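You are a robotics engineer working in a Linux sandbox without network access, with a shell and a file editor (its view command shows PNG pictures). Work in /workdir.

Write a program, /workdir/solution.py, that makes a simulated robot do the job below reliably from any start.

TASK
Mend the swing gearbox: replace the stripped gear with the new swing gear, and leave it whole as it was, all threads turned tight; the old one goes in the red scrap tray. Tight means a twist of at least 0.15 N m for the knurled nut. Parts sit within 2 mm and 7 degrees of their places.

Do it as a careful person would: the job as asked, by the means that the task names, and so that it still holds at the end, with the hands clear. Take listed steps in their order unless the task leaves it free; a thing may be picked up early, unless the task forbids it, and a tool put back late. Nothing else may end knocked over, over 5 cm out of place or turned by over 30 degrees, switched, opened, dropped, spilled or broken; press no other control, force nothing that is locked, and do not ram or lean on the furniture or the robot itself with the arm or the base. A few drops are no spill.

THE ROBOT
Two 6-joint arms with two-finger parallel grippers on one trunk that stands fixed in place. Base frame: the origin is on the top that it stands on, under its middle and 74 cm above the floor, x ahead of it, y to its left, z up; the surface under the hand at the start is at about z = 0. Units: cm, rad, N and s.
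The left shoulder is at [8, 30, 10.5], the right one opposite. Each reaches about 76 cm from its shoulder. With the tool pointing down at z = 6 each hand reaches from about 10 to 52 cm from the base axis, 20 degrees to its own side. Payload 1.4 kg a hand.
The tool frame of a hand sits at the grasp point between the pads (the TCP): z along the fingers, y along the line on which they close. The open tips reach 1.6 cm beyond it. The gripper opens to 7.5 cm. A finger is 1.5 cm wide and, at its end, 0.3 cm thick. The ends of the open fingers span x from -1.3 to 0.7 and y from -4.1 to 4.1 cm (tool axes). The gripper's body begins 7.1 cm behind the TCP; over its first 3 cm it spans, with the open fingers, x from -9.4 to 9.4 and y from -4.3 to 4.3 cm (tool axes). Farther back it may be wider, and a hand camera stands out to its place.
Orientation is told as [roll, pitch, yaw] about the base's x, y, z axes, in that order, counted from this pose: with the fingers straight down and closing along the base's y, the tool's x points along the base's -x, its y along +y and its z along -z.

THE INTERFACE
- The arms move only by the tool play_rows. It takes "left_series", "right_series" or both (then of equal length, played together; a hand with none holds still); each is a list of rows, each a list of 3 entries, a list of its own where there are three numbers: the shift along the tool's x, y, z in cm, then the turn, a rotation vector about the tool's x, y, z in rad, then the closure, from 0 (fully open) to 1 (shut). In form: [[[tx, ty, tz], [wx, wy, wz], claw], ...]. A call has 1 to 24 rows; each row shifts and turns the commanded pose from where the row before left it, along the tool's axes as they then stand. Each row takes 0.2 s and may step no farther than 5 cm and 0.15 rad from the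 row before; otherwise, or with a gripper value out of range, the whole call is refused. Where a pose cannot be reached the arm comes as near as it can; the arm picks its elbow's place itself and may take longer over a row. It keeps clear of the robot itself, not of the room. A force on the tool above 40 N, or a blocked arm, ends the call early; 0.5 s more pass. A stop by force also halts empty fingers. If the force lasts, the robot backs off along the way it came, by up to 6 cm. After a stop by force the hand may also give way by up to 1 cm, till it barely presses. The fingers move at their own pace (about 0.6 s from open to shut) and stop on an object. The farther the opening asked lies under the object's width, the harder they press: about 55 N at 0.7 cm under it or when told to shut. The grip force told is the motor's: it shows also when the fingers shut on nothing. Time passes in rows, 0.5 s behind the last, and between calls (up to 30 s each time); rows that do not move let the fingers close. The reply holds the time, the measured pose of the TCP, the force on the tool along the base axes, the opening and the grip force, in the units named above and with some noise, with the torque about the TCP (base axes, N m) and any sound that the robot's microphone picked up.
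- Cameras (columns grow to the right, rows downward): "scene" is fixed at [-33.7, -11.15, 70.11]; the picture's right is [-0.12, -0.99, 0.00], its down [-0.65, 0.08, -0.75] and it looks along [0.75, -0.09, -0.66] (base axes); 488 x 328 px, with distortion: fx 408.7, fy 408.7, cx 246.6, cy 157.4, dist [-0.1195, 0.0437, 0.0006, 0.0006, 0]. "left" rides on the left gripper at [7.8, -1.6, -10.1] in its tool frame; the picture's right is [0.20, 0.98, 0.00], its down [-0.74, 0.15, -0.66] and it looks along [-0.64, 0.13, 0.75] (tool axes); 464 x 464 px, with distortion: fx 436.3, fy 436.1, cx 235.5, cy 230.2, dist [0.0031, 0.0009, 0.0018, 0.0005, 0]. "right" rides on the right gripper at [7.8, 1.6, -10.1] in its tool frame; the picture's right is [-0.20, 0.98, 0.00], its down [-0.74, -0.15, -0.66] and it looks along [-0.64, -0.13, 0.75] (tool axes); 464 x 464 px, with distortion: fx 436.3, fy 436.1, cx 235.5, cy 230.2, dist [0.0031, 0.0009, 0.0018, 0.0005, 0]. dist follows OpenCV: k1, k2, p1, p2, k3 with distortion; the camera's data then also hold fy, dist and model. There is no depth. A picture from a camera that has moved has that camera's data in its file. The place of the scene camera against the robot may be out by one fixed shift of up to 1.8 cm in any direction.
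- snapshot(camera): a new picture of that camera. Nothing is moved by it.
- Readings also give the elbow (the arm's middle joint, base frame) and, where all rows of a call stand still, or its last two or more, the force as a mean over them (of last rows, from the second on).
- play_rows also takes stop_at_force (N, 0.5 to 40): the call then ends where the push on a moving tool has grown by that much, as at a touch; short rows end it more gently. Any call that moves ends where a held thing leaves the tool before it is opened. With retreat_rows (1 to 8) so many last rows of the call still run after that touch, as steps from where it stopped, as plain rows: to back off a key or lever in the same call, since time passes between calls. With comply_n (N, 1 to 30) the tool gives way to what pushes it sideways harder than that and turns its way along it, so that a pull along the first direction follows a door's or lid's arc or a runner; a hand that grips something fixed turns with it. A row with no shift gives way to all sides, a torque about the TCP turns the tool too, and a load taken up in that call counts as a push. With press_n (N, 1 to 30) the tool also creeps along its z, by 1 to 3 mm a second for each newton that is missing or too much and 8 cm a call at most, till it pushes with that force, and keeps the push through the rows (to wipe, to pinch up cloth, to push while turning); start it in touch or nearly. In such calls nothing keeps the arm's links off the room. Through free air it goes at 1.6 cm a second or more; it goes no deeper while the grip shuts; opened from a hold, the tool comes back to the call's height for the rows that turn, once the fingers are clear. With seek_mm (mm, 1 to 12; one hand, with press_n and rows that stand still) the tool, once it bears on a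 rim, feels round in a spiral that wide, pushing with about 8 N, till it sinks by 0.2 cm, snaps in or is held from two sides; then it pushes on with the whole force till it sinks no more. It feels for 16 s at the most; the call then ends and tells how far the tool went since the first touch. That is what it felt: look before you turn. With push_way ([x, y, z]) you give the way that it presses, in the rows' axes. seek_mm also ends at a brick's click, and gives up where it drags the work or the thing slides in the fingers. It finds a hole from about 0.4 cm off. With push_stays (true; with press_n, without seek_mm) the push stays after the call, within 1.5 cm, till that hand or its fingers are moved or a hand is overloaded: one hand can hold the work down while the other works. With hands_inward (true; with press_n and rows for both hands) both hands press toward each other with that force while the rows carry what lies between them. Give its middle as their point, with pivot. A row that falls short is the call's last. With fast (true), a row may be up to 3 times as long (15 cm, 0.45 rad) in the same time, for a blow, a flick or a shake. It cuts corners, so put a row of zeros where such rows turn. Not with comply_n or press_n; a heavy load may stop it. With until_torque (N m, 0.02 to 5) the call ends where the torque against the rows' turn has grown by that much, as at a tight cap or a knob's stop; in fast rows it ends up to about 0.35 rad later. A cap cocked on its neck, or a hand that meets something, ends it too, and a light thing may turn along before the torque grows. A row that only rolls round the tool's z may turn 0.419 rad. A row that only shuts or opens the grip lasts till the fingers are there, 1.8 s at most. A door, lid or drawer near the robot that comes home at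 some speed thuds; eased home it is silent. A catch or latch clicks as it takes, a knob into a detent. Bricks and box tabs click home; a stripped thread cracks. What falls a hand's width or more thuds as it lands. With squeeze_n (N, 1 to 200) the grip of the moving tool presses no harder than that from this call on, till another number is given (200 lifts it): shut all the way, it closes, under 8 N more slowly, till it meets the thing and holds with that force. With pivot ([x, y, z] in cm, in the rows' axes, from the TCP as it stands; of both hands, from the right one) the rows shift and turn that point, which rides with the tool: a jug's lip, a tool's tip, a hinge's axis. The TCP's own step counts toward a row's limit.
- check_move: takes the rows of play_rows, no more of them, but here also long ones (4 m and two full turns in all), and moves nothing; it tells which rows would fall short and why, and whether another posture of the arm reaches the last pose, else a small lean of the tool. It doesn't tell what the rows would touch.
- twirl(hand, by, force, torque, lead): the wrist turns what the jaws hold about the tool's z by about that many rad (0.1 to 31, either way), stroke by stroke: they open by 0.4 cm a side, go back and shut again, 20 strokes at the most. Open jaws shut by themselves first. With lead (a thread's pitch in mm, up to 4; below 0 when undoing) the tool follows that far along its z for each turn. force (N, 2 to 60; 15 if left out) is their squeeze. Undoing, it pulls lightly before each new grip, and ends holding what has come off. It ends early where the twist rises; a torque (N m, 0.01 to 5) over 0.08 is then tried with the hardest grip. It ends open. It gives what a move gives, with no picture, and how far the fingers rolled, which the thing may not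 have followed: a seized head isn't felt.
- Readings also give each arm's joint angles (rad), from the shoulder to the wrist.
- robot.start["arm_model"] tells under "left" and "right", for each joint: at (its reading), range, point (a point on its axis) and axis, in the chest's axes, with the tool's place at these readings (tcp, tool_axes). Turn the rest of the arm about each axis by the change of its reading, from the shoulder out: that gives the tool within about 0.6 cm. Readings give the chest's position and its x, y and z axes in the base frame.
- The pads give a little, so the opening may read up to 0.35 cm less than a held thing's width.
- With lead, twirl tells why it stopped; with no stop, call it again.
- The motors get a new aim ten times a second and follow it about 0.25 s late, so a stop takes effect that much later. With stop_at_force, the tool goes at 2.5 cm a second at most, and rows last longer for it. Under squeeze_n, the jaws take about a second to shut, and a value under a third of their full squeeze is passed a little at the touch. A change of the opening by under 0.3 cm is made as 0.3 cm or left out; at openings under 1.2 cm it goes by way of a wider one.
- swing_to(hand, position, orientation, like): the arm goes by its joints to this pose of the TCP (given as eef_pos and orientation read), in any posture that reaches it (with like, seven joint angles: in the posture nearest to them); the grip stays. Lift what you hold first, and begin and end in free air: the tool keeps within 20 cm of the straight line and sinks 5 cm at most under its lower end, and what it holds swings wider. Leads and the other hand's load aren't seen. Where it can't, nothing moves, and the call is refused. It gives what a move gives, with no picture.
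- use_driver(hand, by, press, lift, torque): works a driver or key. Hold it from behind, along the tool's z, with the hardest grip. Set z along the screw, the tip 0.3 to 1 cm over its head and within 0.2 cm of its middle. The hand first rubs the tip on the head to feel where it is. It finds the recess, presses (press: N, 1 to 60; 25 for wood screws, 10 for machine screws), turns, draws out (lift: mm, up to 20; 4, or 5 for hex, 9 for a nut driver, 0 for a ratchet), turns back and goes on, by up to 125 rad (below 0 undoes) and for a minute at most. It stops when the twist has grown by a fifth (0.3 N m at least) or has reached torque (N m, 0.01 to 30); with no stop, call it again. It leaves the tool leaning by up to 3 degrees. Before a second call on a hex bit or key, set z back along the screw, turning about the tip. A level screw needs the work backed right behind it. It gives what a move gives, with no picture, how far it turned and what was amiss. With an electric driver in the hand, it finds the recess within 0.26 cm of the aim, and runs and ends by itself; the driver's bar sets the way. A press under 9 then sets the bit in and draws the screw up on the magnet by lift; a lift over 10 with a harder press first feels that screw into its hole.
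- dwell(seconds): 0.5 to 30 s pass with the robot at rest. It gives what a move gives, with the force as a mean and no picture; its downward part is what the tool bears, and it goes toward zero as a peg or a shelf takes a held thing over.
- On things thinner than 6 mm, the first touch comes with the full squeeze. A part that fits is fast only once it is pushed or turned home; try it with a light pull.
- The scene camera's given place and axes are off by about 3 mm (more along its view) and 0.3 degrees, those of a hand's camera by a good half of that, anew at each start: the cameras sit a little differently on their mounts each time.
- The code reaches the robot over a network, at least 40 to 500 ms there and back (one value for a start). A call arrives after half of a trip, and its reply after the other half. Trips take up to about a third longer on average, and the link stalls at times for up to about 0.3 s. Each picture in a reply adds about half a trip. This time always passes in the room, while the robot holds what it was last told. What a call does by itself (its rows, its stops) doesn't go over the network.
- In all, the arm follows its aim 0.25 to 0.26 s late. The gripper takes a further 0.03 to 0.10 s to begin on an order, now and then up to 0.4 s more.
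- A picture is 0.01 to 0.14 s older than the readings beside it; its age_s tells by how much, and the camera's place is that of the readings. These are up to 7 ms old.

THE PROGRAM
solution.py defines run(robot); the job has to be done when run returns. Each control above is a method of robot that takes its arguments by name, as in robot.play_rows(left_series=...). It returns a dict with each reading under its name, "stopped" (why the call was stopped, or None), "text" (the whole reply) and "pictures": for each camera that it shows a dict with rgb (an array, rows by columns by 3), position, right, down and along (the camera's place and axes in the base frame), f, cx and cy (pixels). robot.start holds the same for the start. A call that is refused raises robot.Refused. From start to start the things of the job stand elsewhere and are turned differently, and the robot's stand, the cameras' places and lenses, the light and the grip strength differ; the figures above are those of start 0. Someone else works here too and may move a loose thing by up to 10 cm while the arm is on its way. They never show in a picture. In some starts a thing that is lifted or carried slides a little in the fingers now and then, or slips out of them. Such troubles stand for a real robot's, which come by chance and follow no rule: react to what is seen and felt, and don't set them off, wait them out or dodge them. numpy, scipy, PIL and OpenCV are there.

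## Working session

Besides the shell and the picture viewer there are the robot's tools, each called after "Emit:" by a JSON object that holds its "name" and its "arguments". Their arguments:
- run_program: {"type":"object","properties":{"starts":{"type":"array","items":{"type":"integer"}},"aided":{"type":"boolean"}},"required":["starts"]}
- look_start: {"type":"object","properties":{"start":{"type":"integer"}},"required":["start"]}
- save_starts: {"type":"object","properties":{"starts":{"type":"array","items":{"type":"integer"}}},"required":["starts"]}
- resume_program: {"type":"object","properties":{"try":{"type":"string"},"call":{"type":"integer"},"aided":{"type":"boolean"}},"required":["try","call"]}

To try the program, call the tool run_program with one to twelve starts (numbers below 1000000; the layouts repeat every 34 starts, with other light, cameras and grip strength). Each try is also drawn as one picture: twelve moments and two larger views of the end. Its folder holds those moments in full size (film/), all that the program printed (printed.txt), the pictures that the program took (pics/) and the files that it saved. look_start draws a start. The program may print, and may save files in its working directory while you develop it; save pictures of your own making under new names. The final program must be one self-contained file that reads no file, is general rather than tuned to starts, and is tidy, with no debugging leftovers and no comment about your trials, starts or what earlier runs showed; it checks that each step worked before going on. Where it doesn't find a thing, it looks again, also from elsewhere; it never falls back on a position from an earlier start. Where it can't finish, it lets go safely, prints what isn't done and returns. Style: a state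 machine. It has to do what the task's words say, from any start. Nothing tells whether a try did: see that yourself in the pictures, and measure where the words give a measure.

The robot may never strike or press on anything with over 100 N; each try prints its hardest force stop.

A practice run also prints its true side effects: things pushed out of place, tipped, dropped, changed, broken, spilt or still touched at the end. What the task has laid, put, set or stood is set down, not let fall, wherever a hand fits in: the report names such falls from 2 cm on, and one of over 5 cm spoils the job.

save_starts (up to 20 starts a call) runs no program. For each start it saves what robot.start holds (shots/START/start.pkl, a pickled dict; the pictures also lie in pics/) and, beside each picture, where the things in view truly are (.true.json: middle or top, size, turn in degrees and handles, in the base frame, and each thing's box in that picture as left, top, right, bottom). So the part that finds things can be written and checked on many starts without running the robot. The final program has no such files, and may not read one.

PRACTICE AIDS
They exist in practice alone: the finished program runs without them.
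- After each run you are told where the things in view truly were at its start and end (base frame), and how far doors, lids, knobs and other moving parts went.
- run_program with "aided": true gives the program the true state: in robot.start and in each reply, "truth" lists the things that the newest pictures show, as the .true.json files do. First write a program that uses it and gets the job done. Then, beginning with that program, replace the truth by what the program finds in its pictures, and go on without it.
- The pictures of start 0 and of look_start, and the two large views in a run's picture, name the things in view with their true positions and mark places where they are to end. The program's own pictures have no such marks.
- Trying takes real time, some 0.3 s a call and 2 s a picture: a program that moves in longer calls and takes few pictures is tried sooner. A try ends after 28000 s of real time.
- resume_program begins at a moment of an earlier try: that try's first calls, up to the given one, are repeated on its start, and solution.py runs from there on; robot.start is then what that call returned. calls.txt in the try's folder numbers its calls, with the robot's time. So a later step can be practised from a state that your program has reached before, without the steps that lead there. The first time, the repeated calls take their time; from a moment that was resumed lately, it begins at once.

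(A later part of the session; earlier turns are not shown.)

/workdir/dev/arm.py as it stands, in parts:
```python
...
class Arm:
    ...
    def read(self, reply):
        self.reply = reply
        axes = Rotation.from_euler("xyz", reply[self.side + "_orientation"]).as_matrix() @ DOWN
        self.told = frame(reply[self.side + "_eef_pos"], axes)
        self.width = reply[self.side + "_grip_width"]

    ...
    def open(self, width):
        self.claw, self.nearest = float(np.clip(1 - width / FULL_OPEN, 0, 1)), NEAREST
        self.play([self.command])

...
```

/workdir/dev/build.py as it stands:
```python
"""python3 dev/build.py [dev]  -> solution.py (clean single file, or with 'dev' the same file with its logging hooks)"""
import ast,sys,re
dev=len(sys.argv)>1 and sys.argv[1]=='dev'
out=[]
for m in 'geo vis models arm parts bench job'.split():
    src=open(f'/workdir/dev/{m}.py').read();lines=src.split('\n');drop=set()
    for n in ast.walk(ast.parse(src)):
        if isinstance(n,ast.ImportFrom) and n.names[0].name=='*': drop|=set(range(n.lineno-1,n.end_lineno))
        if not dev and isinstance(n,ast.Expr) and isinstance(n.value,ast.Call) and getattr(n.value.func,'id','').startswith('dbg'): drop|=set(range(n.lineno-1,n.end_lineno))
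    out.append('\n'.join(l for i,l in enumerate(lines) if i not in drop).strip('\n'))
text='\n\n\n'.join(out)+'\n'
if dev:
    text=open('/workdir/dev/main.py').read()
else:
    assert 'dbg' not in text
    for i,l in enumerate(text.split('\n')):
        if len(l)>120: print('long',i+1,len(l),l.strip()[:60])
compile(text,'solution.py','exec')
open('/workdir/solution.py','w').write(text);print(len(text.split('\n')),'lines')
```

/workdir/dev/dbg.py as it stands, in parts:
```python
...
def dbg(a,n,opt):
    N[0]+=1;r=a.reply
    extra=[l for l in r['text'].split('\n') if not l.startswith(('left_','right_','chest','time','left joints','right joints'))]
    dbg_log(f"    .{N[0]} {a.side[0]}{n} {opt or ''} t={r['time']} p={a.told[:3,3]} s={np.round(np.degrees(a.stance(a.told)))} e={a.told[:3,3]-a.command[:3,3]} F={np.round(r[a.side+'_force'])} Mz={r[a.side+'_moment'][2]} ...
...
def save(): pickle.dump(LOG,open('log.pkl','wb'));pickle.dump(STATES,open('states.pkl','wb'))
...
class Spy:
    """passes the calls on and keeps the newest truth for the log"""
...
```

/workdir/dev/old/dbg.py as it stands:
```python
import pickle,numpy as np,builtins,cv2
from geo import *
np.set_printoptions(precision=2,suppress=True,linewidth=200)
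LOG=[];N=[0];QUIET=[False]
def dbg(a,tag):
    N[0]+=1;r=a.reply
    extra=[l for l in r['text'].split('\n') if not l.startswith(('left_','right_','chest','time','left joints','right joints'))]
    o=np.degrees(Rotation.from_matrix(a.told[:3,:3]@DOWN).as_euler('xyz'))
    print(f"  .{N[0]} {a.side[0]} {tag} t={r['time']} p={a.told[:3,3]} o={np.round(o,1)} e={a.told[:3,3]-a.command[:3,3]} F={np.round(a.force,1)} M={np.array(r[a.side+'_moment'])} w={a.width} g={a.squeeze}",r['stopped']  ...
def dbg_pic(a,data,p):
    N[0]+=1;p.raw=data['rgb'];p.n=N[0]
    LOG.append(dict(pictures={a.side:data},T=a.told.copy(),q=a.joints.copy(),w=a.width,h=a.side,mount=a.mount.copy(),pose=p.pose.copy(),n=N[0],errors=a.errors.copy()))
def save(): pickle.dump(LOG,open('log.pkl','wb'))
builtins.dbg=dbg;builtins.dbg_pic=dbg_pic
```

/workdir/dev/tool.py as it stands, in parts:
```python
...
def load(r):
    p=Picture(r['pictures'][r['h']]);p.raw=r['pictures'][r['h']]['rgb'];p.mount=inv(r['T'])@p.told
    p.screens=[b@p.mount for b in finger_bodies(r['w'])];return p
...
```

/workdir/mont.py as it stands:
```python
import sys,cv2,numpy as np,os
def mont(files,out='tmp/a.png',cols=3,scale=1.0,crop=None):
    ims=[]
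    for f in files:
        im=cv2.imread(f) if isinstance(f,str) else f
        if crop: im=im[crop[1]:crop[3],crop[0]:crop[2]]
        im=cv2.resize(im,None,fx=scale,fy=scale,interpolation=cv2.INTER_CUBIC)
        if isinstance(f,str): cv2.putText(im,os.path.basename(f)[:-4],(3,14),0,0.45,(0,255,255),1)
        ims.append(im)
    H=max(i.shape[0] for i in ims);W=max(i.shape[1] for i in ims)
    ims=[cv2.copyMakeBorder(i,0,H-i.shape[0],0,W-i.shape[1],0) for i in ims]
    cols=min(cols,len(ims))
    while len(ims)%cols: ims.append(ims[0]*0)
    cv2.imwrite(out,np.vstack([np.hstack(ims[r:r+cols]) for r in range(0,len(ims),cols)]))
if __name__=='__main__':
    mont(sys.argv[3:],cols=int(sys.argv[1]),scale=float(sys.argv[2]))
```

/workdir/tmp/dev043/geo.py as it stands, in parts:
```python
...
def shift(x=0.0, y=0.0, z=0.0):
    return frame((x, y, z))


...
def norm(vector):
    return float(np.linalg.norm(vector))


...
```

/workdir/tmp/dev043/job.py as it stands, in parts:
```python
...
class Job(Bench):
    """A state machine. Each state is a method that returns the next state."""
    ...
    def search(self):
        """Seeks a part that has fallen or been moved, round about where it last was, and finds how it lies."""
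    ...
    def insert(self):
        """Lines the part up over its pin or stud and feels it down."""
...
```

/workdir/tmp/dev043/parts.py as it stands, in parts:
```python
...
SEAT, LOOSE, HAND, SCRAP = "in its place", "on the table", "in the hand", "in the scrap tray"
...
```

```bash
cd /workdir && cat dev/models.py dev/geo.py
```

```text
from vis import *

# ---------------------------------------------------------------- the things' shapes
# A part's frame has its origin under its middle, z up. The gearbox's lies on the table under
# the cover's middle, with x along the line of the studs and y toward the motor.

FINGER = np.array([(-5.18, 0.18, -4), (-3.53, 0.1, -2), (-2.6, 0.03, -1), (-1.72, -0.03, 0), (-1.01, -0.03, 0.8),
                   (-0.39, -0.03, 1.45), (0.57, 0, 1.53), (0.74, 0.19, 1.4), (0.71, 0.33, 0.9), (0.72, 0.48, 0),
                   (0.67, 0.68, -1), (0.74, 0.97, -2), (0.72, 1.43, -3), (0.74, 1.81, -4)])


def finger_edges(width):
    shape = Shape()
    for side in (1, -1):
        corners = ((FINGER + [0, width / 2, 0]) * [1, side, 1])[::-side]
        for start, end in zip(corners, corners[1:]):
            shape.line(start, end, 6, -1)
    return shape.block(-1.5, 0, -9, -7, 3.5, 6, 0.1)


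def hand_points(width):
    """Points on the fingers and round the gripper's body, in the tool's frame."""
    finger = np.vstack([FINGER, (FINGER[1:] + FINGER[:-1]) / 2]) + [0, width / 2, 0]
    body = [(x, y, z) for x in np.linspace(-9.4, 9.4, 11) for y in (-4.3, -2, 0, 2, 4.3)
            for z in (-4.0 if x < -5 else -7.1, -8, -12)]
    return np.vstack([finger, finger * [1, -1, 1], body])


def finger_bodies(width):
    """The fingers and the gripper's body in the tool's frame. A cut is z, x from, x to, thickness."""
    cuts = [(1.55, -0.4, 0.72, 0.2), (-1.8, -3.4, 0.75, 0.9), (-7.5, -8.0, 0.75, 3.2)]
    bodies = [hull([(x, side * (width / 2 + y), z) for z, low, high, thick in pair for x in (low, high)
                    for y in (0, thick)]) for side in (1, -1) for pair in (cuts[:2], cuts[1:])]
    return bodies + Shape().block(-1.5, 0, -9, -7, 3.7, 6, 0.1).bodies


def stand_shape():
    """The base plate and the motor."""
    shape = Shape().rim(0, 2.8, 0.87, 8.5, 7.5, 0.1, 130, -1, FAR).rim(0, 2.8, 0.39, 8.5, 7.5, 0.1, 130, -1, NEAR)
    axis = shift(-3.6, 0, 4.3) @ frame(axes=rot((-np.pi / 2, 0, 0)))
    return shape.block(0, 2.8, 0, 0.87, 8.5, 7.5, 0.1).drum(0, 0, 3.7, 8.6, 3.3, axis).drum(0, 0, 2, 4, 0.8, axis)


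def slot_shape():
    """The motor's cooling slots."""
    shape = Shape()
    for number in range(-4, 5):
        place = shift(-3.6, 0, 4.31) @ frame(axes=rot((0, number * np.pi / 12, 0))) @ shift(z=3.32)
        corners = apply(place, [(0.15, 4.8, 0), (0.15, 7.2, 0), (-0.15, 7.2, 0), (-0.15, 4.8, 0)])
        for k in range(4):
            shape.line(corners[k], corners[(k + 1) % 4], (4, 1)[k % 2], -1)
    return shape


def case_shape():
    return Shape().block(0, 0, 0, 5.4, 4.6, 2.8, 0.9).block(0, 0, 0, 5.4, 6.4, 0.8, 0.8)


def open_case_shape():
    shape = Shape().rim(0, 0, 5.4, 4.61, 2.81, 0.91, 110, where=lambda points: abs(points[:, 1]) > 1)
    shape.rim(0, 0, 5.4, 6.43, 0.81, 0.81, 90, where=lambda points: abs(points[:, 0]) > 4.8)
    shape.rim(0, 0, 5.4, 4.3, 2.5, 0.6, 110, -1)
    shape.block(0, 0, 0, 2.95, 4.3, 2.5, 0.01)
    for side in (1, -1):
        shape.block(side * 4.45, 0, 0, 5.4, 0.15, 2.3, 0.01).block(0, side * 2.65, 0, 5.4, 4, 0.15, 0.01)
        shape.block(side * 5.5, 0, 0, 5.4, 0.9, 0.8, 0.7).drum(side * 5.6, 0, 5.4, 7.2, 0.25)
    return shape


def cover_shape():
    def beside_ears(points):
        return abs(points[:, 1]) > 1

    shape = Shape().rim(0, 0, 0.92, 4.61, 2.81, 0.92, 120, 0, FAR, beside_ears)
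    shape.rim(0, 0, 0.04, 4.61, 2.81, 0.92, 120, 0, NEAR, beside_ears)
    shape.rim(0, 0, 0.92, 6.43, 0.81, 0.81, 100, 0, FAR, lambda points: abs(points[:, 0]) > 4.8)
    shape.ring(-1.4, 0, 1.31, 0.73, 24, -1).ring(-1.4, 0, 1.31, 1.04, 24).rim(1.65, 0, 2.13, 1.47, 0.18, 0.02, 16)
    shape.block(0, 0, 0, 0.9, 4.6, 2.8, 0.9).block(0, 0, 0, 0.9, 6.4, 0.8, 0.8)
    return shape.block(1.65, 0, 0, 2.05, 1.4, 0.2, 0.01).drum(-1.4, 0, 0, 1.2, 1.0)


def nut_shape():
    shape = Shape().ring(0, 0, 1.4, 1.12, 44).ring(0, 0, 1.4, 0.29, 10).ring(0, 0, 0.53, 1.13, 18, 0, NEAR)
    return shape.drum(0, 0, 0.55, 1.38, 1.1)


def gear_shape():
    shape = Shape().ring(0, 0, 2.2, 0.7, 24).ring(0, 0, 2.2, 0.325, 12, -1).flank(0, 0, 0.7, 2.1, 0.7, 5)
    return shape.drum(0, 0, 0, 2.15, 0.7).drum(0, 0, 0, 0.55, 2.05)


def wheel_shape():
    shape = Shape().ring(0, 0, 4.98, 0.66, 20, 0, FAR).ring(0, 0, 5.2, 0.45, 12).flank(0, 0, 1.7, 4.9, 0.66, 12)
    return shape.ring(0, 0, 1.6, 0.66, 12, 0, NEAR).drum(0, 0, 0, 4.9, 0.64).drum(0, 0, 0.8, 1.55, 1.55)


def round_shape(drums):
    """A turned part as seen from any side. A drum is a cylinder's radius, bottom and top."""
    shape = Shape().ring(0, 0, 0, 0.3, 12, -1, pose=frame(axes=DOWN))
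    shape.ring(0, 0, max(high for _, _, high in drums), 0.3, 12)
    for radius, low, high in drums:
        shape.ring(0, 0, low, radius, int(24 * radius)).ring(0, 0, high, radius, int(24 * radius))
        shape.flank(0, 0, low, high, radius, int(5 * (high - low))).drum(0, 0, low, high, radius)
    return shape
"""Mends the swing gearbox.

One arm does the work. It finds the gearbox, its parts and the trays by fitting their edges to the
hand camera's pictures, and learns its own joints' errors from the gearbox. A state machine then takes
off the nuts, the cover and the worm wheel, scraps the stripped gear, puts the new one in and builds the
gearbox up again. Lengths are in cm, angles in rad.
"""

import re
from dataclasses import dataclass
from itertools import product, takewhile

import cv2
import numpy as np
from scipy.spatial import ConvexHull
from scipy.spatial.transform import Rotation

# ---------------------------------------------------------------- geometry

DOWN = np.diag([-1.0, 1.0, -1.0])   # the tool's axes with the fingers straight down
UP = np.array([0.0, 0.0, 1.0])


def rot(vector):
    return Rotation.from_rotvec(np.array(vector, float)).as_matrix()


def rotvec(matrix):
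    return Rotation.from_matrix(matrix).as_rotvec()


def frame(place=(0, 0, 0), axes=np.eye(3)):
    pose = np.eye(4)
    pose[:3, :3], pose[:3, 3] = axes, place
    return pose


def shift(x=0.0, y=0.0, z=0.0):
    return frame((x, y, z))


def spin(angle):
    return frame(axes=rot((0, 0, angle)))


def nudge(step):
    """The pose change made of a shift step[:3] and a turn step[3:]."""
    return frame(step[:3], rot(step[3:]))


def inv(pose):
    return frame(-pose[:3, :3].T @ pose[:3, 3], pose[:3, :3].T)


def gap(a, b):
    """Shift and turn from pose a to pose b, in a's axes."""
    change = inv(a) @ b
    return np.r_[change[:3, 3], rotvec(change[:3, :3])]


def apply(pose, points):
    return np.asarray(points, float) @ pose[:3, :3].T + pose[:3, 3]


def norm(vector):
    return float(np.linalg.norm(vector))


def wrap(angle):
    return (angle + np.pi) % (2 * np.pi) - np.pi


def heading(pose):
    return float(np.arctan2(pose[1, 0], pose[0, 0]))


def upright(pose):
    return shift(*pose[:3, 3]) @ spin(heading(pose))


def tilt(pose):
    return float(np.arccos(np.clip(abs(pose[2, 2]), 0, 1)))
```

Emit:
{"name": "save_starts", "arguments": {"starts": [185,186]}}

```text
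shots/185: start.pkl, pics/000_scene.true.json, pics/000_right.true.json, pics/000_left.true.json
shots/186: start.pkl, pics/000_scene.true.json, pics/000_right.true.json, pics/000_left.true.json
```

```bash
cd /workdir && head -3 runs/044_start186/calls.txt; grep -v "play_rows$\|snapshot$" runs/044_start186/calls.txt | head; cat runs/044_start186/printed.txt | cut -c1-200; cat runs/044_start186/pics/006_left.json; ls runs/044_start186/pics/*.png | sed 's/.*\///; s/_left.png//' | tr '\n' ' '
```

```text
1 2.7 s play_rows
2 4.5 s play_rows
3 4.7 s snapshot
put_aside: the left arm was stopped: stopped in row 1 (left hand): the force on the tool passed its limit at 40 N (the readings are from after the stop); the commanded pose is now the measured one
The gearbox is mended.
{"position": [21.75, 21.98, 24.1], "right": [0.1757, 0.9845, -0.0014], "down": [0.7384, -0.1309, 0.6615], "along": [0.651, -0.1172, -0.75], "f": 436.3, "cx": 235.5, "cy": 230.2, "fy": 436.1, "dist": [0.0031, 0.0009, 0.0018, 0.0005, 0], "model": "radial", "age_s": 0.055}000 000_right.png 000_scene.png 003_scene.png 006 008 011 013 016 018 020 023 025 027 030 035 039 045 054 065 076 086 095 1005 1016 1026 1037 1046 104 1056 1065 1075 1085 1094 1103 1112 1117 116 126 137 145 147 158 163 166 172 181 192 199 207 217 229 241 251 263 270 273 291 295 297 299 302 306 309 311 313 316 320 323 326 329 338 341 343 353 356 360 365 368 370 380 384 387 393 396 398 408 412 419 430 433 436 438 440 443 456 459 461 464 471 479 482 485 493 501 508 515 526 533 541 548 562 565 568 571 577 580 582 590 597 604 611 618 626 633 636 650 653 656 659 663 673 676 679 681 683 691 698 705 713 724 731 738 745 760 764 767 770 775 778 780 783 795 806 818 830 842 849 859 868 879 890 900 908 919 930 937 940 943 948 951 953 957 969 975 981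 988 995 
```

```bash
cd /workdir && P=runs/044_start186/pics; python3 mont.py 6 0.5 $(for n in 145 147 158 163 166 263 270 273 291 295 297 299 302 306 309 311 313 316 320 323 326 329 338 341 343 353 356 360 365 368; do echo $P/${n}_left.png; done)
```

```text
(no output)
```

View /workdir/tmp/a.png

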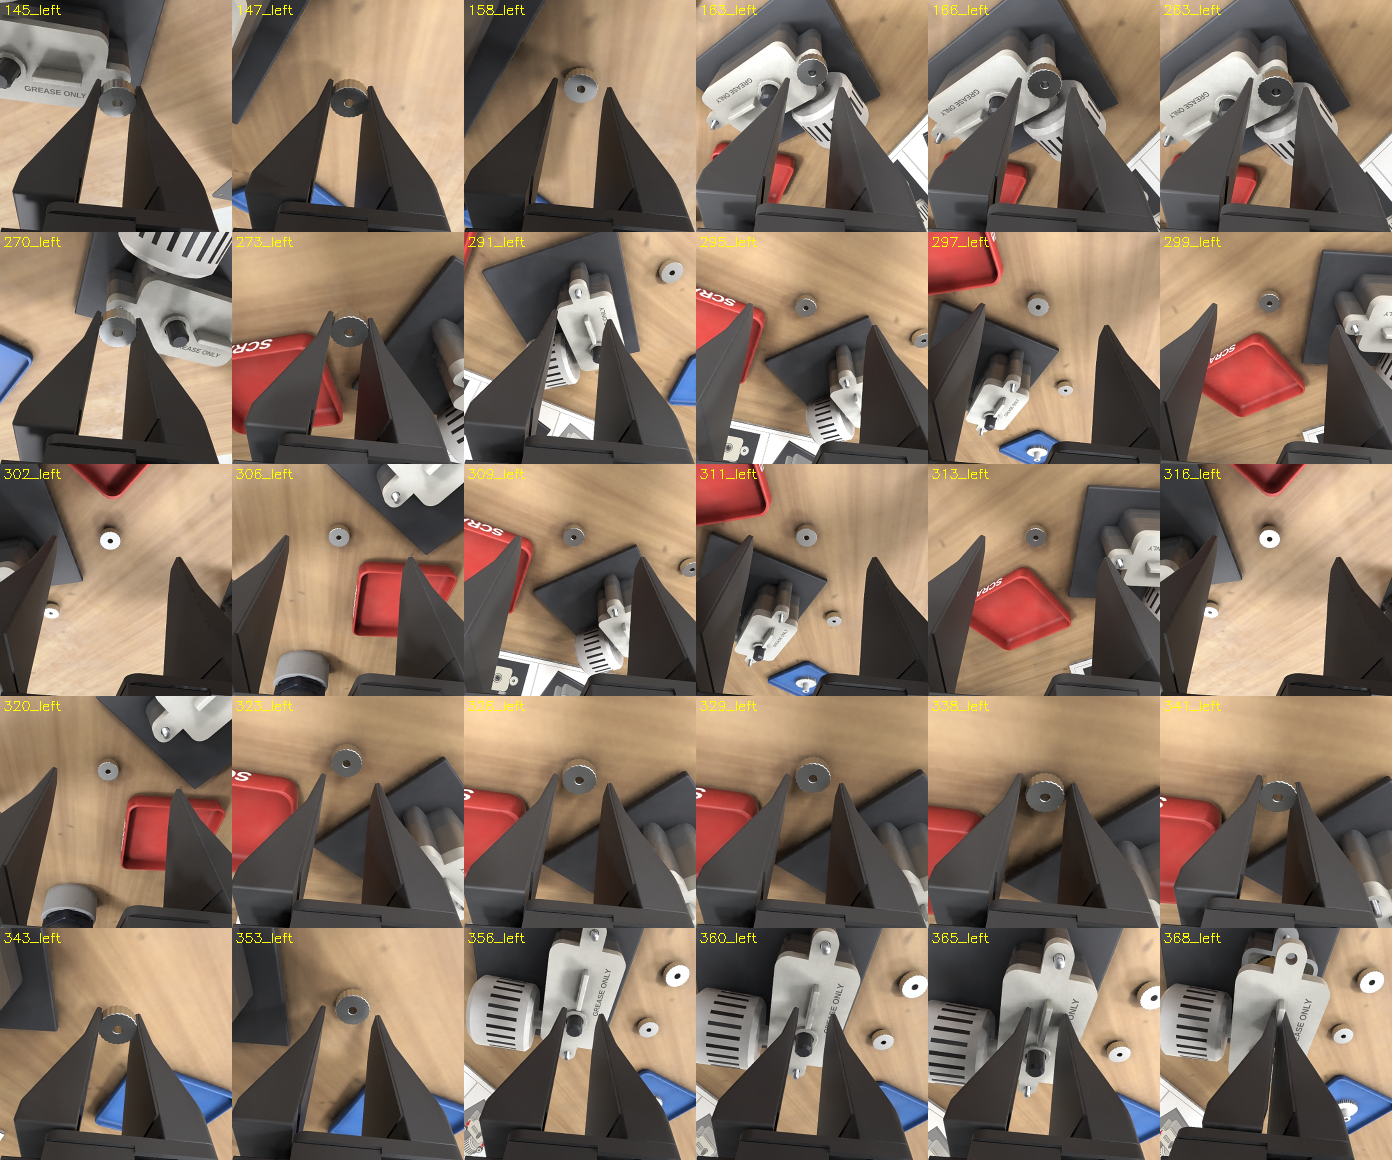

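```bash
cd /workdir && python3 dev/build.py dev && cat solution.py
```

```text
6 lines
import sys;sys.path.insert(0,'/workdir/dev')
import dbg,job
def run(robot):
    try: job.run(dbg.Spy(robot))
    finally: dbg.save()
```

Emit:
{"name": "run_program", "arguments": {"starts": [185,186], "aided": true}}

```text
start 185: the program ran to its end; ended at 1197 s after 1008 calls; force stops 0; side effects: none; picture: runs/046_start185/film.png
truly, at the start (base frame, cm): swing gear case middle [27.7, -18.3, 3.8], turned -86.0 degrees; new swing gear middle [19.6, 4.9, 1.5], turned -25.0 degrees; gearbox cover middle [24.9, -18.5, 6.5], turned -86.0 degrees; knurled nut middle [24.5, -12.9, 7.0], turned -86.0 degrees; scrap top [52.4, -25.2, 0.4], turned -43.0 degrees; red scrap tray middle [52.4, -25.2, 1.2], turned -43.0 degrees; blue spares tray middle [19.6, 4.9, 0.6], turned -25.0 degrees; gearbox leaflet middle [55.3, 6.9, 13.3], turned -54.0 degrees
truly, at the end (base frame, cm): swing gear case middle [27.7, -18.4, 3.8], turned -86.0 degrees; gearbox cover middle [24.9, -18.6, 6.4], turned -87.0 degrees; knurled nut middle [24.5, -12.9, 7.0], turned -64.0 degrees; stripped gear middle [54.0, -25.9, 1.5], turned -131.0 degrees; scrap top [52.4, -25.2, 0.4], turned -43.0 degrees; blue spares tray middle [19.6, 4.9, 0.6], turned -25.0 degrees; red scrap tray middle [52.4, -25.2, 1.2], turned -43.0 degrees; gearbox leaflet middle [55.3, 6.9, 13.3], turned -54.0 degrees
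The gearbox is mended.

start 186: the program ran to its end; ended at 1217 s after 982 calls; force stops 0; side effects: none; picture: runs/046_start186/film.png
truly, at the start (base frame, cm): swing gear case middle [38.5, 17.5, 3.8], turned -172.0 degrees; new swing gear middle [55.3, 38.6, 1.5], turned -103.0 degrees; gearbox cover middle [38.1, 20.2, 6.5], turned -172.0 degrees; knurled nut middle [43.7, 21.0, 7.0], turned -172.0 degrees; knurled nut middle [32.6, 19.4, 7.0], turned -172.0 degrees; scrap top [24.3, 4.3, 0.4], turned -134.0 degrees; blue spares tray middle [55.3, 38.6, 0.6], turned -103.0 degrees; red scrap tray middle [24.3, 4.3, 1.2], turned -134.0 degrees; gearbox leaflet middle [58.4, -2.4, 13.3], turned -135.0 degrees
truly, at the end (base frame, cm): swing gear case middle [38.5, 17.5, 3.8], turned -172.0 degrees; worm wheel middle [39.5, 20.5, 5.6], turned -171.0 degrees; gearbox cover middle [38.1, 20.2, 6.4], turned -172.0 degrees; knurled nut middle [43.7, 21.0, 7.0], turned 177.0 degrees; knurled nut middle [32.6, 19.4, 7.0], turned -88.0 degrees; stripped gear middle [26.0, 4.5, 1.5], turned 158.0 degrees; scrap top [24.3, 4.3, 0.4], turned -134.0 degrees; red scrap tray middle [24.3, 4.3, 1.2], turned -134.0 degrees; blue spares tray middle [55.3, 38.6, 0.6], turned -103.0 degrees
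The gearbox is mended.
```

```bash
cd /workdir && python3 dev/build.py && cmp solution.py tmp/solution_044.py; ls runs | tail -5; awk '/== put_aside second nut/,/== next_step/' runs/046_start186/log.txt | head -40 | cut -c1-230
```

```text
1824 lines
044_start192
044_start193
044_start194
046_start185
046_start186
== put_aside second nut (call 274, t=384.5)
spot [26. 16.  0.] [ 0.01 -0.04 -0.24] 1.6466989746779883e-05
    .275 l24  t=390.3 p=[28.49 16.06 11.88] s=[18.  0. -4.] e=[ 0.14  0.15 -0.1 ] F=[-2.  2. -1.] Mz=0.03 w=2.14 g=21.4 
    .276 l9  t=392.8 p=[25.83 15.16  5.39] s=[ 0.  1. -4.] e=[0.18 0.13 0.12] F=[-0. -0.  1.] Mz=-0.01 w=2.14 g=21.3 
  #277 second nut hand 0.77 [-0.13 -0.01  1.65] [ 0.1 -0.3] -135
    .278 l3  t=394.3 p=[25.86 15.16  2.93] s=[ 0.  1. -4.] e=[0.19 0.12 0.18] F=[-0.  0.  2.] Mz=0.01 w=2.14 g=21.4 
    .279 l1  t=395.2 p=[25.72 15.12  2.71] s=[ 0.  1. -4.] e=[0.2  0.17 0.11] F=[ 0. -0.  0.] Mz=-0.03 w=2.14 g=21.8 
    .280 l2  t=396.3 p=[25.73 15.09  2.38] s=[ 1.  1. -4.] e=[0.23 0.18 0.08] F=[ 0.  1. -1.] Mz=-0.01 w=2.14 g=21.3 
    .281 l2  t=397.4 p=[25.65 15.12  2.  ] s=[ 1. -0. -4.] e=[0.19 0.24 0.  ] F=[1. 1. 0.] Mz=-0.04 w=2.14 g=21.2 
    .282 l2  t=398.4 p=[25.7  14.97  1.76] s=[ 1.  0. -4.] e=[0.22 0.14 0.07] F=[-2.  1.  0.] Mz=-0.01 w=2.14 g=21.9 
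    .283 l2  t=399.5 p=[25.73 14.97  1.71] s=[ 1.  0. -4.] e=[0.26 0.1  0.32] F=[-1.  1.  2.] Mz=0.01 w=2.14 g=21.6 
    .284 l2  t=400.6 p=[25.73 14.96  1.67] s=[ 1.  0. -4.] e=[0.29 0.05 0.58] F=[2. 0. 7.] Mz=0.0 w=2.14 g=21.6 
    .285 l1  t=401.6 p=[25.68 14.87  1.69] s=[ 1.  1. -4.] e=[ 0.24 -0.04  0.6 ] F=[ 0. -1.  7.] Mz=-0.01 w=3.14 g=0.1 
    .286 l3  t=402.9 p=[25.36 15.03  3.83] s=[ 1. -0. -4.] e=[-0.07  0.11 -0.21] F=[-1.  1. -1.] Mz=-0.02 w=3.14 g=0.0 
  #287 second nut table 0.80 [26.14 15.98 -0.07] [ 0.1 -0. ] -80
== next_step second nut (call 287, t=402.9)
```

```bash
cd /workdir && sed -n 228,262p runs/044_start186/calls.txt | tr '\n' ';'; echo; python3 - <<'E'
import re,glob,numpy as np
# largest force readings by state in recent logged runs
rows=[]
for f in sorted(glob.glob('runs/04[36]_*/log.txt')):
    st=''
    for l in open(f):
        if l.startswith('=='): st=l[3:].split(' (')[0]
        m=re.search(r'^\s+\.(\d+) (\w+) .*F=\[(.*?)\]',l)
        if m:
            F=np.array(m[3].split(),float);rows.append((np.linalg.norm(F),f[5:17],st,m[1],m[2],F))
rows.sort(key=lambda r:-r[0])
for r in rows[:25]: print('%.0f'%r[0],*r[1:])
E
```

```text
228 339.8 s play_rows;229 340.6 s play_rows;230 341.9 s play_rows;231 345.6 s play_rows;232 346.5 s play_rows;233 347.4 s play_rows;234 347.5 s snapshot;235 353.2 s play_rows;236 355.7 s play_rows;237 355.9 s snapshot;238 357.2 s play_rows;239 358.1 s play_rows;240 359.3 s play_rows;241 360.3 s play_rows;242 361.4 s play_rows;243 362.4 s play_rows;244 363.5 s play_rows;245 364.6 s play_rows;246 365.5 s play_rows;247 366.4 s play_rows;248 367.2 s play_rows;249 368.5 s play_rows;250 369.8 s play_rows;251 371.1 s play_rows;252 372.3 s play_rows;253 375.8 s play_rows;254 376.0 s snapshot;255 377.2 s play_rows;256 379.1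 s play_rows;257 379.2 s snapshot;258 382.3 s play_rows;259 382.4 s snapshot;260 387.5 s play_rows;261 387.7 s snapshot;262 393.6 s play_rows;
12 043_start171 unscrew first nut 121 l1 [ -1.  -0. -12.]
12 043_start182 unscrew second nut 267 r1 [  0.  -1. -12.]
11 043_start171 unscrew first nut 110 l1 [ -1.   1. -11.]
10 043_start176 unscrew first nut 124 l1 [ -2.  -2. -10.]
10 043_start169 unscrew second nut 240 l1 [ -1.  -2. -10.]
10 043_start169 unscrew second nut 252 l1 [  0.  -2. -10.]
10 043_start174 unscrew second nut 236 l1 [ -0.  -2. -10.]
10 046_start185 unscrew second nut 243 r1 [ -1.  -1. -10.]
10 043_start174 unscrew first nut 107 l1 [ -1.  -0. -10.]
10 043_start175 grasp new gear 435 r1 [-3. -9. -2.]
10 043_start176 grasp new gear 393 l1 [-9. -1. -3.]
9 043_start113 put_aside first nut 152 l2 [1. 1. 9.]
9 043_start173 insert new gear 458 l2 [1. 0. 9.]
9 043_start172 insert second nut 694 r2 [2. 3. 8.]
9 043_start175 grasp new gear 437 r1 [3. 8. 2.]
9 043_start175 grasp new gear 450 r1 [3. 8. 2.]
9 043_start176 unscrew second nut 257 l1 [-3. -2. -8.]
9 043_start172 scrap stripped gear 362 r2 [5. 1. 7.]
9 043_start171 insert second nut 609 l2 [ 3. -0.  8.]
9 043_start174 insert first nut 808 l20 [-3.  0.  8.]
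9 043_start182 unscrew second nut 245 r1 [-0. -3. -8.]
8 043_start171 unscrew second nut 227 l1 [-2. -2. -8.]
8 043_start173 tighten second nut 753 l6 [-2. -2. -8.]
8 043_start169 tighten second nut 758 l1 [-1.  2.  8.]
8 043_start172 tighten second nut 783 r1 [-2.  1.  8.]
```

```bash
cd /workdir && cat > solution.py <<'E'
def run(robot):
    print(robot.start['text'])
    print(robot.start.get('stopped'))
E
```

```text
(no output)
```

Emit:
{"name": "resume_program", "arguments": {"try": "044_start186", "call": 246}}

```text
start 186: the program ran to its end; ended at 366 s after 0 calls; force stops 1, the hardest at 40 N; side effects: none; picture: runs/047_start186/film.png
truly, at the start (base frame, cm): swing gear case middle [38.5, 17.5, 3.8], turned -172.0 degrees; new swing gear middle [55.3, 38.6, 1.5], turned -103.0 degrees; gearbox cover middle [38.1, 20.2, 6.5], turned -172.0 degrees; knurled nut middle [43.7, 21.0, 7.0], turned -172.0 degrees; knurled nut middle [32.6, 19.4, 7.0], turned -172.0 degrees; scrap top [24.3, 4.3, 0.4], turned -134.0 degrees; blue spares tray middle [55.3, 38.6, 0.6], turned -103.0 degrees; red scrap tray middle [24.3, 4.3, 1.2], turned -134.0 degrees; gearbox leaflet middle [58.4, -2.4, 13.3], turned -135.0 degrees
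truly, at the end (base frame, cm): swing gear case middle [38.5, 17.4, 3.8], turned -172.0 degrees; new swing gear middle [55.3, 38.6, 1.5], turned -103.0 degrees; gearbox cover middle [38.2, 20.2, 6.5], turned -172.0 degrees; knurled nut middle [25.2, 17.5, 0.7], turned 165.0 degrees; scrap top [24.3, 4.3, 0.4], turned -134.0 degrees; red scrap tray middle [24.3, 4.3, 1.2], turned -134.0 degrees; blue spares tray middle [55.3, 38.6, 0.6], turned -103.0 degrees; gearbox leaflet middle [58.4, -2.4, 13.3], turned -135.0 degrees
time: 365.5
left_eef_pos: [24.86, 16.99, 1.62]
left_orientation: [-0.047, -0.042, -1.182]
left_force: [0.0, 0.1, 0.5]
left_mean force: [1.56, -1.19, 9.47]
left_moment: [0.02, 0.0, -0.01]
left_grip_width: 3.1
left_grasp_force: 0.0
left_joint angles: [0.654, 0.065, 0.0, 2.199, 0.866, 1.508, -0.527]
left_elbow: [8.91, 27.71, 36.8]
right_eef_pos: [19.9, -32.82, 15.39]
right_orientation: [-0.002, -0.122, -0.196]
right_force: [-0.4, -0.3, 0.3]
right_mean force: [0.5, 0.32, -0.12]
right_moment: [-0.01, 0.01, -0.02]
right_grip_width: 7.5
right_grasp_force: 0.1
right_joint angles: [-0.197, -0.431, 0.0, 2.032, 1.421, 1.573, -0.002]
right_elbow: [-2.89, -28.21, 34.52]
left joints allow a turn about the tool's z of: [1.571, -2.793]
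chest position: [0.01, -0.02, 10.48]
chest axes: [[1.0, 0.0, 0.0], [0.0, 1.0, 0.0], [0.0, 0.0, 1.0]]
stops so far: 1, the hardest at 40 N
stopped in row 1 (left hand): the force on the tool passed its limit at 40 N (the readings are from after the stop); the commanded pose is now the measured one
stopped in row 1 (left hand): the force on the tool passed its limit at 40 N (the readings are from after the stop); the commanded pose is now the measured one
```

```bash
cd /workdir && cat > tmp/e_185.py <<'E'
import sys;sys.path.insert(0,'/workdir/dev')
import dbg,job,pickle
from job import *
def run(robot):
    class R: start=pickle.load(open('/workdir/shots/185/start.pkl','rb'))
    j=job.Job(R);j.robot=spy=dbg.Spy(robot)
    now=robot.start if 'right_eef_pos' in robot.start else robot.dwell(seconds=0.5)
    for a in j.arms:
        a.robot=spy;a.read(now);a.command=a.told;a.claw=1-a.width/7.5 if a.width<7.3 else 0.0
    nut=j.nuts[0];nut.at,nut.pose,nut.sure=LOOSE,shift(26,-26),False
    j.steps=j.steps[:1]
    j.withdraw=lambda:None
    j.inspect=lambda:None
    rec=j.recover
    def recover():
        return rec() if j.failures<MAXF else None
    j.recover=recover
    try: j.run()
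    finally: dbg.save()
MAXF=4
E
cp tmp/e_185.py solution.py
```

```text
(no output)
```

Emit:
{"name": "resume_program", "arguments": {"try": "044_start185", "call": 139, "aided": true}}

```text
start 185: the program crashed; ended at 200 s after 0 calls; force stops 0; side effects: none; picture: runs/048_start185/film.png
truly, at the start (base frame, cm): swing gear case middle [27.7, -18.3, 3.8], turned -86.0 degrees; new swing gear middle [19.6, 4.9, 1.5], turned -25.0 degrees; gearbox cover middle [24.9, -18.5, 6.5], turned -86.0 degrees; knurled nut middle [24.5, -12.9, 7.0], turned -86.0 degrees; scrap top [52.4, -25.2, 0.4], turned -43.0 degrees; red scrap tray middle [52.4, -25.2, 1.2], turned -43.0 degrees; blue spares tray middle [19.6, 4.9, 0.6], turned -25.0 degrees; gearbox leaflet middle [55.3, 6.9, 13.3], turned -54.0 degrees
truly, at the end (base frame, cm): swing gear case middle [27.7, -18.3, 3.8], turned -87.0 degrees; new swing gear middle [19.6, 4.9, 1.5], turned -25.0 degrees; gearbox cover middle [24.9, -18.5, 6.5], turned -87.0 degrees; knurled nut middle [24.5, -12.9, 7.0], turned -87.0 degrees; knurled nut middle [28.9, -30.4, 0.7], turned -51.0 degrees; scrap top [52.4, -25.2, 0.4], turned -43.0 degrees; red scrap tray middle [52.4, -25.2, 1.2], turned -43.0 degrees; blue spares tray middle [19.6, 4.9, 0.6], turned -25.0 degrees; gearbox leaflet middle [55.3, 6.9, 13.3], turned -54.0 degrees
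Traceback (most recent call last):
  File "solution.py", line 18, in run
    try: j.run()
         ~~~~~^^
  File "/workdir/dev/job.py", line 30, in run
    dbg_state(self, state)
    ~~~~~~~~~^^^^^^^^^^^^^
  File "/workdir/dev/dbg.py", line 32, in dbg_state
    STATES.append((N[0],name,pickle.dumps(snap)))
                             ~~~~~~~~~~~~^^^^^^
AttributeError: Can't get local object 'run.<locals>.<lambda>'
```

```bash
cd /workdir && cat > tmp/e_185.py <<'E'
import sys;sys.path.insert(0,'/workdir/dev')
import dbg,job,pickle
from job import *
class J(job.Job):
    def withdraw(s): return None
    def inspect(s): return None
    def recover(s): return super().recover() if s.failures<MAXF else None
def run(robot):
    class R: start=pickle.load(open('/workdir/shots/185/start.pkl','rb'))
    j=J(R);j.robot=spy=dbg.Spy(robot)
    now=robot.start if 'right_eef_pos' in robot.start else robot.dwell(seconds=0.5)
    for a in j.arms:
        a.robot=spy;a.read(now);a.command=a.told;a.claw=1-a.width/7.5 if a.width<7.3 else 0.0
    nut=j.nuts[0];nut.at,nut.pose,nut.sure=LOOSE,shift(26,-26),False
    j.steps=j.steps[:1]
    try: j.run()
    finally: dbg.save()
MAXF=4
E
cp tmp/e_185.py solution.py
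```

```text
(no output)
```

Emit:
{"name": "resume_program", "arguments": {"try": "044_start185", "call": 139, "aided": true}}

```text
start 185: the program ran to its end; ended at 482 s after 147 calls; force stops 0; side effects: none; picture: runs/049_start185/film.png
truly, at the start (base frame, cm): swing gear case middle [27.7, -18.3, 3.8], turned -86.0 degrees; new swing gear middle [19.6, 4.9, 1.5], turned -25.0 degrees; gearbox cover middle [24.9, -18.5, 6.5], turned -86.0 degrees; knurled nut middle [24.5, -12.9, 7.0], turned -86.0 degrees; scrap top [52.4, -25.2, 0.4], turned -43.0 degrees; red scrap tray middle [52.4, -25.2, 1.2], turned -43.0 degrees; blue spares tray middle [19.6, 4.9, 0.6], turned -25.0 degrees; gearbox leaflet middle [55.3, 6.9, 13.3], turned -54.0 degrees
truly, at the end (base frame, cm): swing gear case middle [27.7, -18.3, 3.8], turned -87.0 degrees; new swing gear middle [19.6, 4.9, 1.5], turned -25.0 degrees; gearbox cover middle [24.9, -18.5, 6.5], turned -87.0 degrees; knurled nut middle [24.5, -12.9, 7.0], turned -87.0 degrees; knurled nut middle [28.9, -30.4, 0.7], turned -51.0 degrees; scrap top [52.4, -25.2, 0.4], turned -43.0 degrees; red scrap tray middle [52.4, -25.2, 1.2], turned -43.0 degrees; blue spares tray middle [19.6, 4.9, 0.6], turned -25.0 degrees; gearbox leaflet middle [55.3, 6.9, 13.3], turned -54.0 degrees
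grasp: the fingers have met the first nut
grasp: the fingers have met the first nut
grasp: the fingers have met the first nut
grasp: the fingers have met the first nut
```

```bash
cd /workdir && awk '/== search/,0' runs/049_start185/log.txt | cut -c1-170 | head -75
```

```text
== search first nut (call 25, t=236.8)
    .26 r12  t=239.8 p=[ 23.2  -26.5   11.94] s=[-2.  3.  0.] e=[-0.07 -0.04 -0.13] F=[-0. -0. -1.] Mz=-0.04 w=7.51 g=0.0 
  #27 box 0.91/135 d=[-0.1  -0.17 -0.01] [-0.  -0.   0.3] z=-0.04 tilt=0.0 
    .28 r11  t=243.0 p=[ 26.08 -29.75  12.17] s=[66.  3.  1.] e=[ 0.16  0.1  -0.  ] F=[2. 1. 1.] Mz=0.0 w=7.51 g=0.1 
  #29 box 0.89/148 d=[0.11 0.12 0.02] [-0.2  0.  -0.3] z=-0.01 tilt=0.2 
    .30 r22  t=248.4 p=[ 24.8  -22.4   12.06] s=[-69.   3.  -0.] e=[ 0.19 -0.03 -0.12] F=[-0. -0.  0.] Mz=-0.03 w=7.51 g=0.1 
  #31 box 0.87/164 d=[-0.2  -0.11  0.04] [ 0.  -0.1  0.3] z=0.02 tilt=0.1 
    .32 r24  t=254.2 p=[ 29.15 -28.43  12.24] s=[91.  3.  1.] e=[ 0.13  0.04 -0.01] F=[2. 1. 2.] Mz=-0.01 w=7.51 g=0.1 
    .33 r5  t=255.8 p=[ 30.02 -29.59  12.32] s=[118.   3.   1.] e=[ 0.2   0.03 -0.07] F=[ 1. -0.  1.] Mz=-0.01 w=7.51 g=0.1 
  #34 box 0.82/240 d=[ 0.18  0.14 -0.03] [ 0.1  0.1 -0.3] z=-0.01 tilt=0.1 
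    .35 r24  t=261.6 p=[ 29.01 -23.75  11.87] s=[-45.   3.  -0.] e=[ 0.17  0.1  -0.2 ] F=[3. 2. 2.] Mz=-0.01 w=7.51 g=0.0 
    .36 r12  t=264.6 p=[ 28.53 -21.25  12.33] s=[-120.    3.   -0.] e=[ 0.2  -0.03 -0.08] F=[3. 0. 1.] Mz=0.02 w=7.51 g=0.0 
  #37 box 0.85/198 d=[-0.21 -0.1   0.01] [-0.1 -0.1  0.1] z=0.01 tilt=0.1 
  #27-37 find first nut 0.46 314 [ 27.25 -30.46   0.14] 16 
  #27-37 find first nut 0.40 316 [ 27.31 -30.67   0.48] 45 
  #27-37 find first nut 0.42 327 [ 27.48 -30.46   0.67] 49 
  #27-37 find first nut 0.67 448 [ 27.3  -30.62   0.6 ] 178 
    .38 r19  t=278.4 p=[ 24.67 -30.28  12.04] s=[-2.  3.  0.] e=[ 0.18  0.16 -0.01] F=[ 1. -0.  0.] Mz=0.01 w=7.51 g=0.0 
sync [ -6.  -6.   5.   2.  -1. -15.]
    .40 r11  t=281.5 p=[ 26.46 -34.26  11.88] s=[67.  3.  1.] e=[ 0.1   0.08 -0.28] F=[-1.  0.  1.] Mz=0.06 w=7.51 g=0.2 
    .42 r21  t=286.6 p=[ 26.88 -26.74  12.09] s=[-69.   3.  -0.] e=[ 0.14  0.02 -0.09] F=[-1. -0. -1.] Mz=0.01 w=7.51 g=0.1 
    .44 r24  t=292.3 p=[ 29.84 -33.55  12.03] s=[90.  3.  1.] e=[ 0.14  0.15 -0.21] F=[2. 0. 1.] Mz=-0.02 w=7.51 g=0.0 
    .45 r5  t=293.9 p=[ 30.32 -34.85  12.26] s=[117.   3.   1.] e=[ 0.11  0.15 -0.12] F=[0. 1. 1.] Mz=0.01 w=7.51 g=0.1 
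  #46 box 0.79/207 d=[ 0.26  0.09 -0.09] [ 0.1  0.1 -0.1] z=-0.06 tilt=0.0 
    .47 r24  t=299.6 p=[ 30.63 -29.11  12.02] s=[-45.   3.  -0.] e=[ 0.05  0.04 -0.02] F=[ 4. -0.  1.] Mz=0.04 w=7.51 g=0.1 
    .48 r12  t=302.6 p=[ 30.83 -26.56  12.36] s=[-119.    3.   -1.] e=[ 0.14 -0.08 -0.02] F=[1. 0. 0.] Mz=-0.01 w=7.51 g=0.1 
  #39-49 find first nut 0.67 308 [ 27.3  -30.63   0.14] 2 
  #39-49 find first nut 0.45 333 [ 27.33 -30.86   0.47] 57 
  #39-49 find first nut 0.40 321 [ 27.52 -30.55   0.62] 36 
  #39-49 find first nut 0.66 449 [ 27.3  -30.63   0.61] 178 
FOUND [ 27.3  -30.63   0.61] 178.0732725360929
== grasp first nut (call 49, t=302.6)
hold [-71.4   -9.17  27.63] [ 27.46 -31.22   1.43]
    .50 r13  t=312.5 p=[ 28.81 -31.87   5.2 ] s=[-70.  -7.  26.] e=[-0.01 -0.    0.04] F=[ 1. -1.  0.] Mz=-0.02 w=7.51 g=0.1 
    .51 r1  t=315.4 p=[ 28.73 -31.79   5.1 ] s=[-71.  -7.  26.] e=[-0.09  0.08 -0.06] F=[-0.  0.  0.] Mz=0.02 w=3.11 g=0.0 
  #52 first nut table 0.73 [ 27.12 -30.48   1.31] [ 0.5 -2. ] -180
    .53 r2  t=316.6 p=[ 28.65 -31.75   3.22] s=[-71.  -7.  26.] e=[ 0.   -0.01  0.06] F=[ 1. -0.  0.] Mz=0.01 w=3.11 g=0.2 
  #54 first nut table 0.74 [ 27.14 -30.49   1.31] [ 0.5 -1.8] -180
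line_up [-0.01 -0.    0.06] [-0.01 -0.07  0.13]
    .55 r2  t=317.9 p=[ 28.64 -31.78   2.68] s=[-71.  -7.  26.] e=[-0.01 -0.05  0.12] F=[0. 1. 0.] Mz=0.01 w=3.11 g=0.1 
    .56 r2  t=318.9 p=[ 28.71 -31.78   1.99] s=[-71.  -7.  26.] e=[ 0.05 -0.07  0.03] F=[-0. -1.  1.] Mz=0.0 w=3.11 g=0.1 
    .57 r2  t=319.9 p=[ 28.65 -31.77   1.46] s=[-71.  -7.  26.] e=[ 0.02 -0.08  0.1 ] F=[-0. -1.  1.] Mz=-0.02 w=3.11 g=0.0 
    .58 r2  t=320.9 p=[ 28.66 -31.76   1.41] s=[-71.  -7.  26.] e=[ 0.03 -0.09  0.51] F=[-1. -0.  2.] Mz=0.05 w=3.11 g=0.1 
TROUBLE the fingers have met the first nut
== recover first nut (call 58, t=320.9)
    .59 r1  t=321.8 p=[ 28.66 -31.76   1.42] s=[-71.  -7.  26.] e=[ 0.03 -0.09  0.52] F=[0. 0. 4.] Mz=0.01 w=3.11 g=0.0 
    .60 r2  t=322.8 p=[ 28.63 -31.8    1.49] s=[-71.  -7.  26.] e=[-0.03 -0.04  0.07] F=[-1.  0. -0.] Mz=0.0 w=3.11 g=0.0 
    .61 r3  t=324.0 p=[ 28.73 -31.71   2.32] s=[-71.  -7.  26.] e=[ 0.1   0.09 -0.38] F=[ 0. -2. -0.] Mz=0.03 w=3.11 g=0.0 
    .62 r3  t=325.2 p=[ 28.7  -31.72   3.56] s=[-71.  -7.  26.] e=[-0.03 -0.01  0.03] F=[-1. -1. -1.] Mz=0.0 w=3.11 g=0.0 
    .63 r3  t=326.5 p=[ 28.73 -31.81   4.71] s=[-71.  -7.  26.] e=[ 0.03 -0.09 -0.06] F=[ 0.  0. -0.] Mz=-0.03 w=3.11 g=0.1 
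    .64 r3  t=327.7 p=[ 28.64 -31.8    5.88] s=[-71.  -7.  26.] e=[-0.09  0.01 -0.04] F=[ 0.  1. -2.] Mz=-0.03 w=3.11 g=0.1 
    .65 r24  t=333.2 p=[ 22.2  -22.82  13.92] s=[-10.   2.   3.] e=[ 0.07 -0.04  0.17] F=[3. 1. 2.] Mz=-0.02 w=3.11 g=0.0 
    .66 r4  t=334.6 p=[ 21.19 -21.21  14.35] s=[-2.  4. -0.] e=[0.16 0.21 0.31] F=[ 1. -0.  1.] Mz=0.0 w=3.11 g=0.0 
  #67 box 0.90/213 d=[-0.1  -0.08  0.09] [0.1 0.  0.3] z=0.02 tilt=0.1 
== approach first nut (call 67, t=334.6)
    .68 r1  t=336.1 p=[ 21.13 -21.3   14.25] s=[-2.  4. -0.] e=[0.1  0.12 0.21] F=[-0.  0.  0.] Mz=0.0 w=7.47 g=0.0 
    .69 r5  t=337.7 p=[ 24.19 -30.34  12.35] s=[-1.  4. -0.] e=[-0.18 -0.01  0.31] F=[-0.  0.  0.] Mz=0.03 w=7.47 g=0.0 
  #70 first nut table 0.67 [ 27.29 -30.67   1.32] [ 1.2 -2. ] -180
== grasp first nut (call 70, t=337.7)
hold [-41.87 -21.78  18.77] [ 27.75 -31.12   1.45]
sync [-6. 14.  2. -9. -5.  8.]
    .71 r12  t=342.9 p=[ 29.17 -31.5    5.49] s=[-42. -19.  17.] e=[ 0.   -0.02  0.55] F=[ 0. -0.  0.] Mz=0.03 w=7.47 g=0.0 
    .72 r1  t=345.7 p=[ 29.11 -31.44   5.39] s=[-42. -19.  17.] e=[-0.06  0.04  0.45] F=[0. 0. 0.] Mz=0.01 w=3.08 g=0.0 
  #73 first nut table 0.74 [ 27.06 -30.47   1.32] [ 0.8 -1.8] -180
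sync [ -3.  12.   5. -13.  -3.  -3.]
    .74 r2  t=347.1 p=[ 28.9  -31.38   3.28] s=[-42. -19.  18.] e=[-0.02 -0.11  0.35] F=[-0. -1.  0.] Mz=0.05 w=3.08 g=0.1 
    .75 r1  t=347.9 p=[ 28.94 -31.28   2.84] s=[-42. -19.  18.] e=[-0.   -0.11  0.2 ] F=[-1. -0.  1.] Mz=0.02 w=3.08 g=0.0 
  #76 first nut table 0.79 [ 27.1  -30.5    1.33] [ 0.4 -1.6] -180
line_up [-0.02  0.02 -0.08] [0.1  0.34 0.17]
    .77 r2  t=349.2 p=[ 28.97 -31.25   2.21] s=[-42. -19.  18.] e=[ 0.02 -0.06  0.17] F=[-3.  1.  1.] Mz=0.07 w=3.08 g=0.0 
    .78 r2  t=350.2 p=[ 29.07 -31.31   1.66] s=[-42. -19.  18.] e=[ 0.14 -0.09  0.22] F=[-0. -1.  0.] Mz=0.02 w=3.08 g=0.0 
    .79 r2  t=351.2 p=[ 29.03 -31.32   1.22] s=[-42. -19.  18.] e=[ 0.17 -0.11  0.39] F=[ 1. -1.  2.] Mz=0.01 w=3.08 g=0.0 
    .80 r2  t=352.2 p=[ 29.03 -31.28   1.2 ] s=[-42. -19.  18.] e=[ 0.22 -0.08  0.82] F=[ 1. -2.  5.] Mz=-0.01 w=3.08 g=0.0 
TROUBLE the fingers have met the first nut
== recover first nut (call 80, t=352.2)
```

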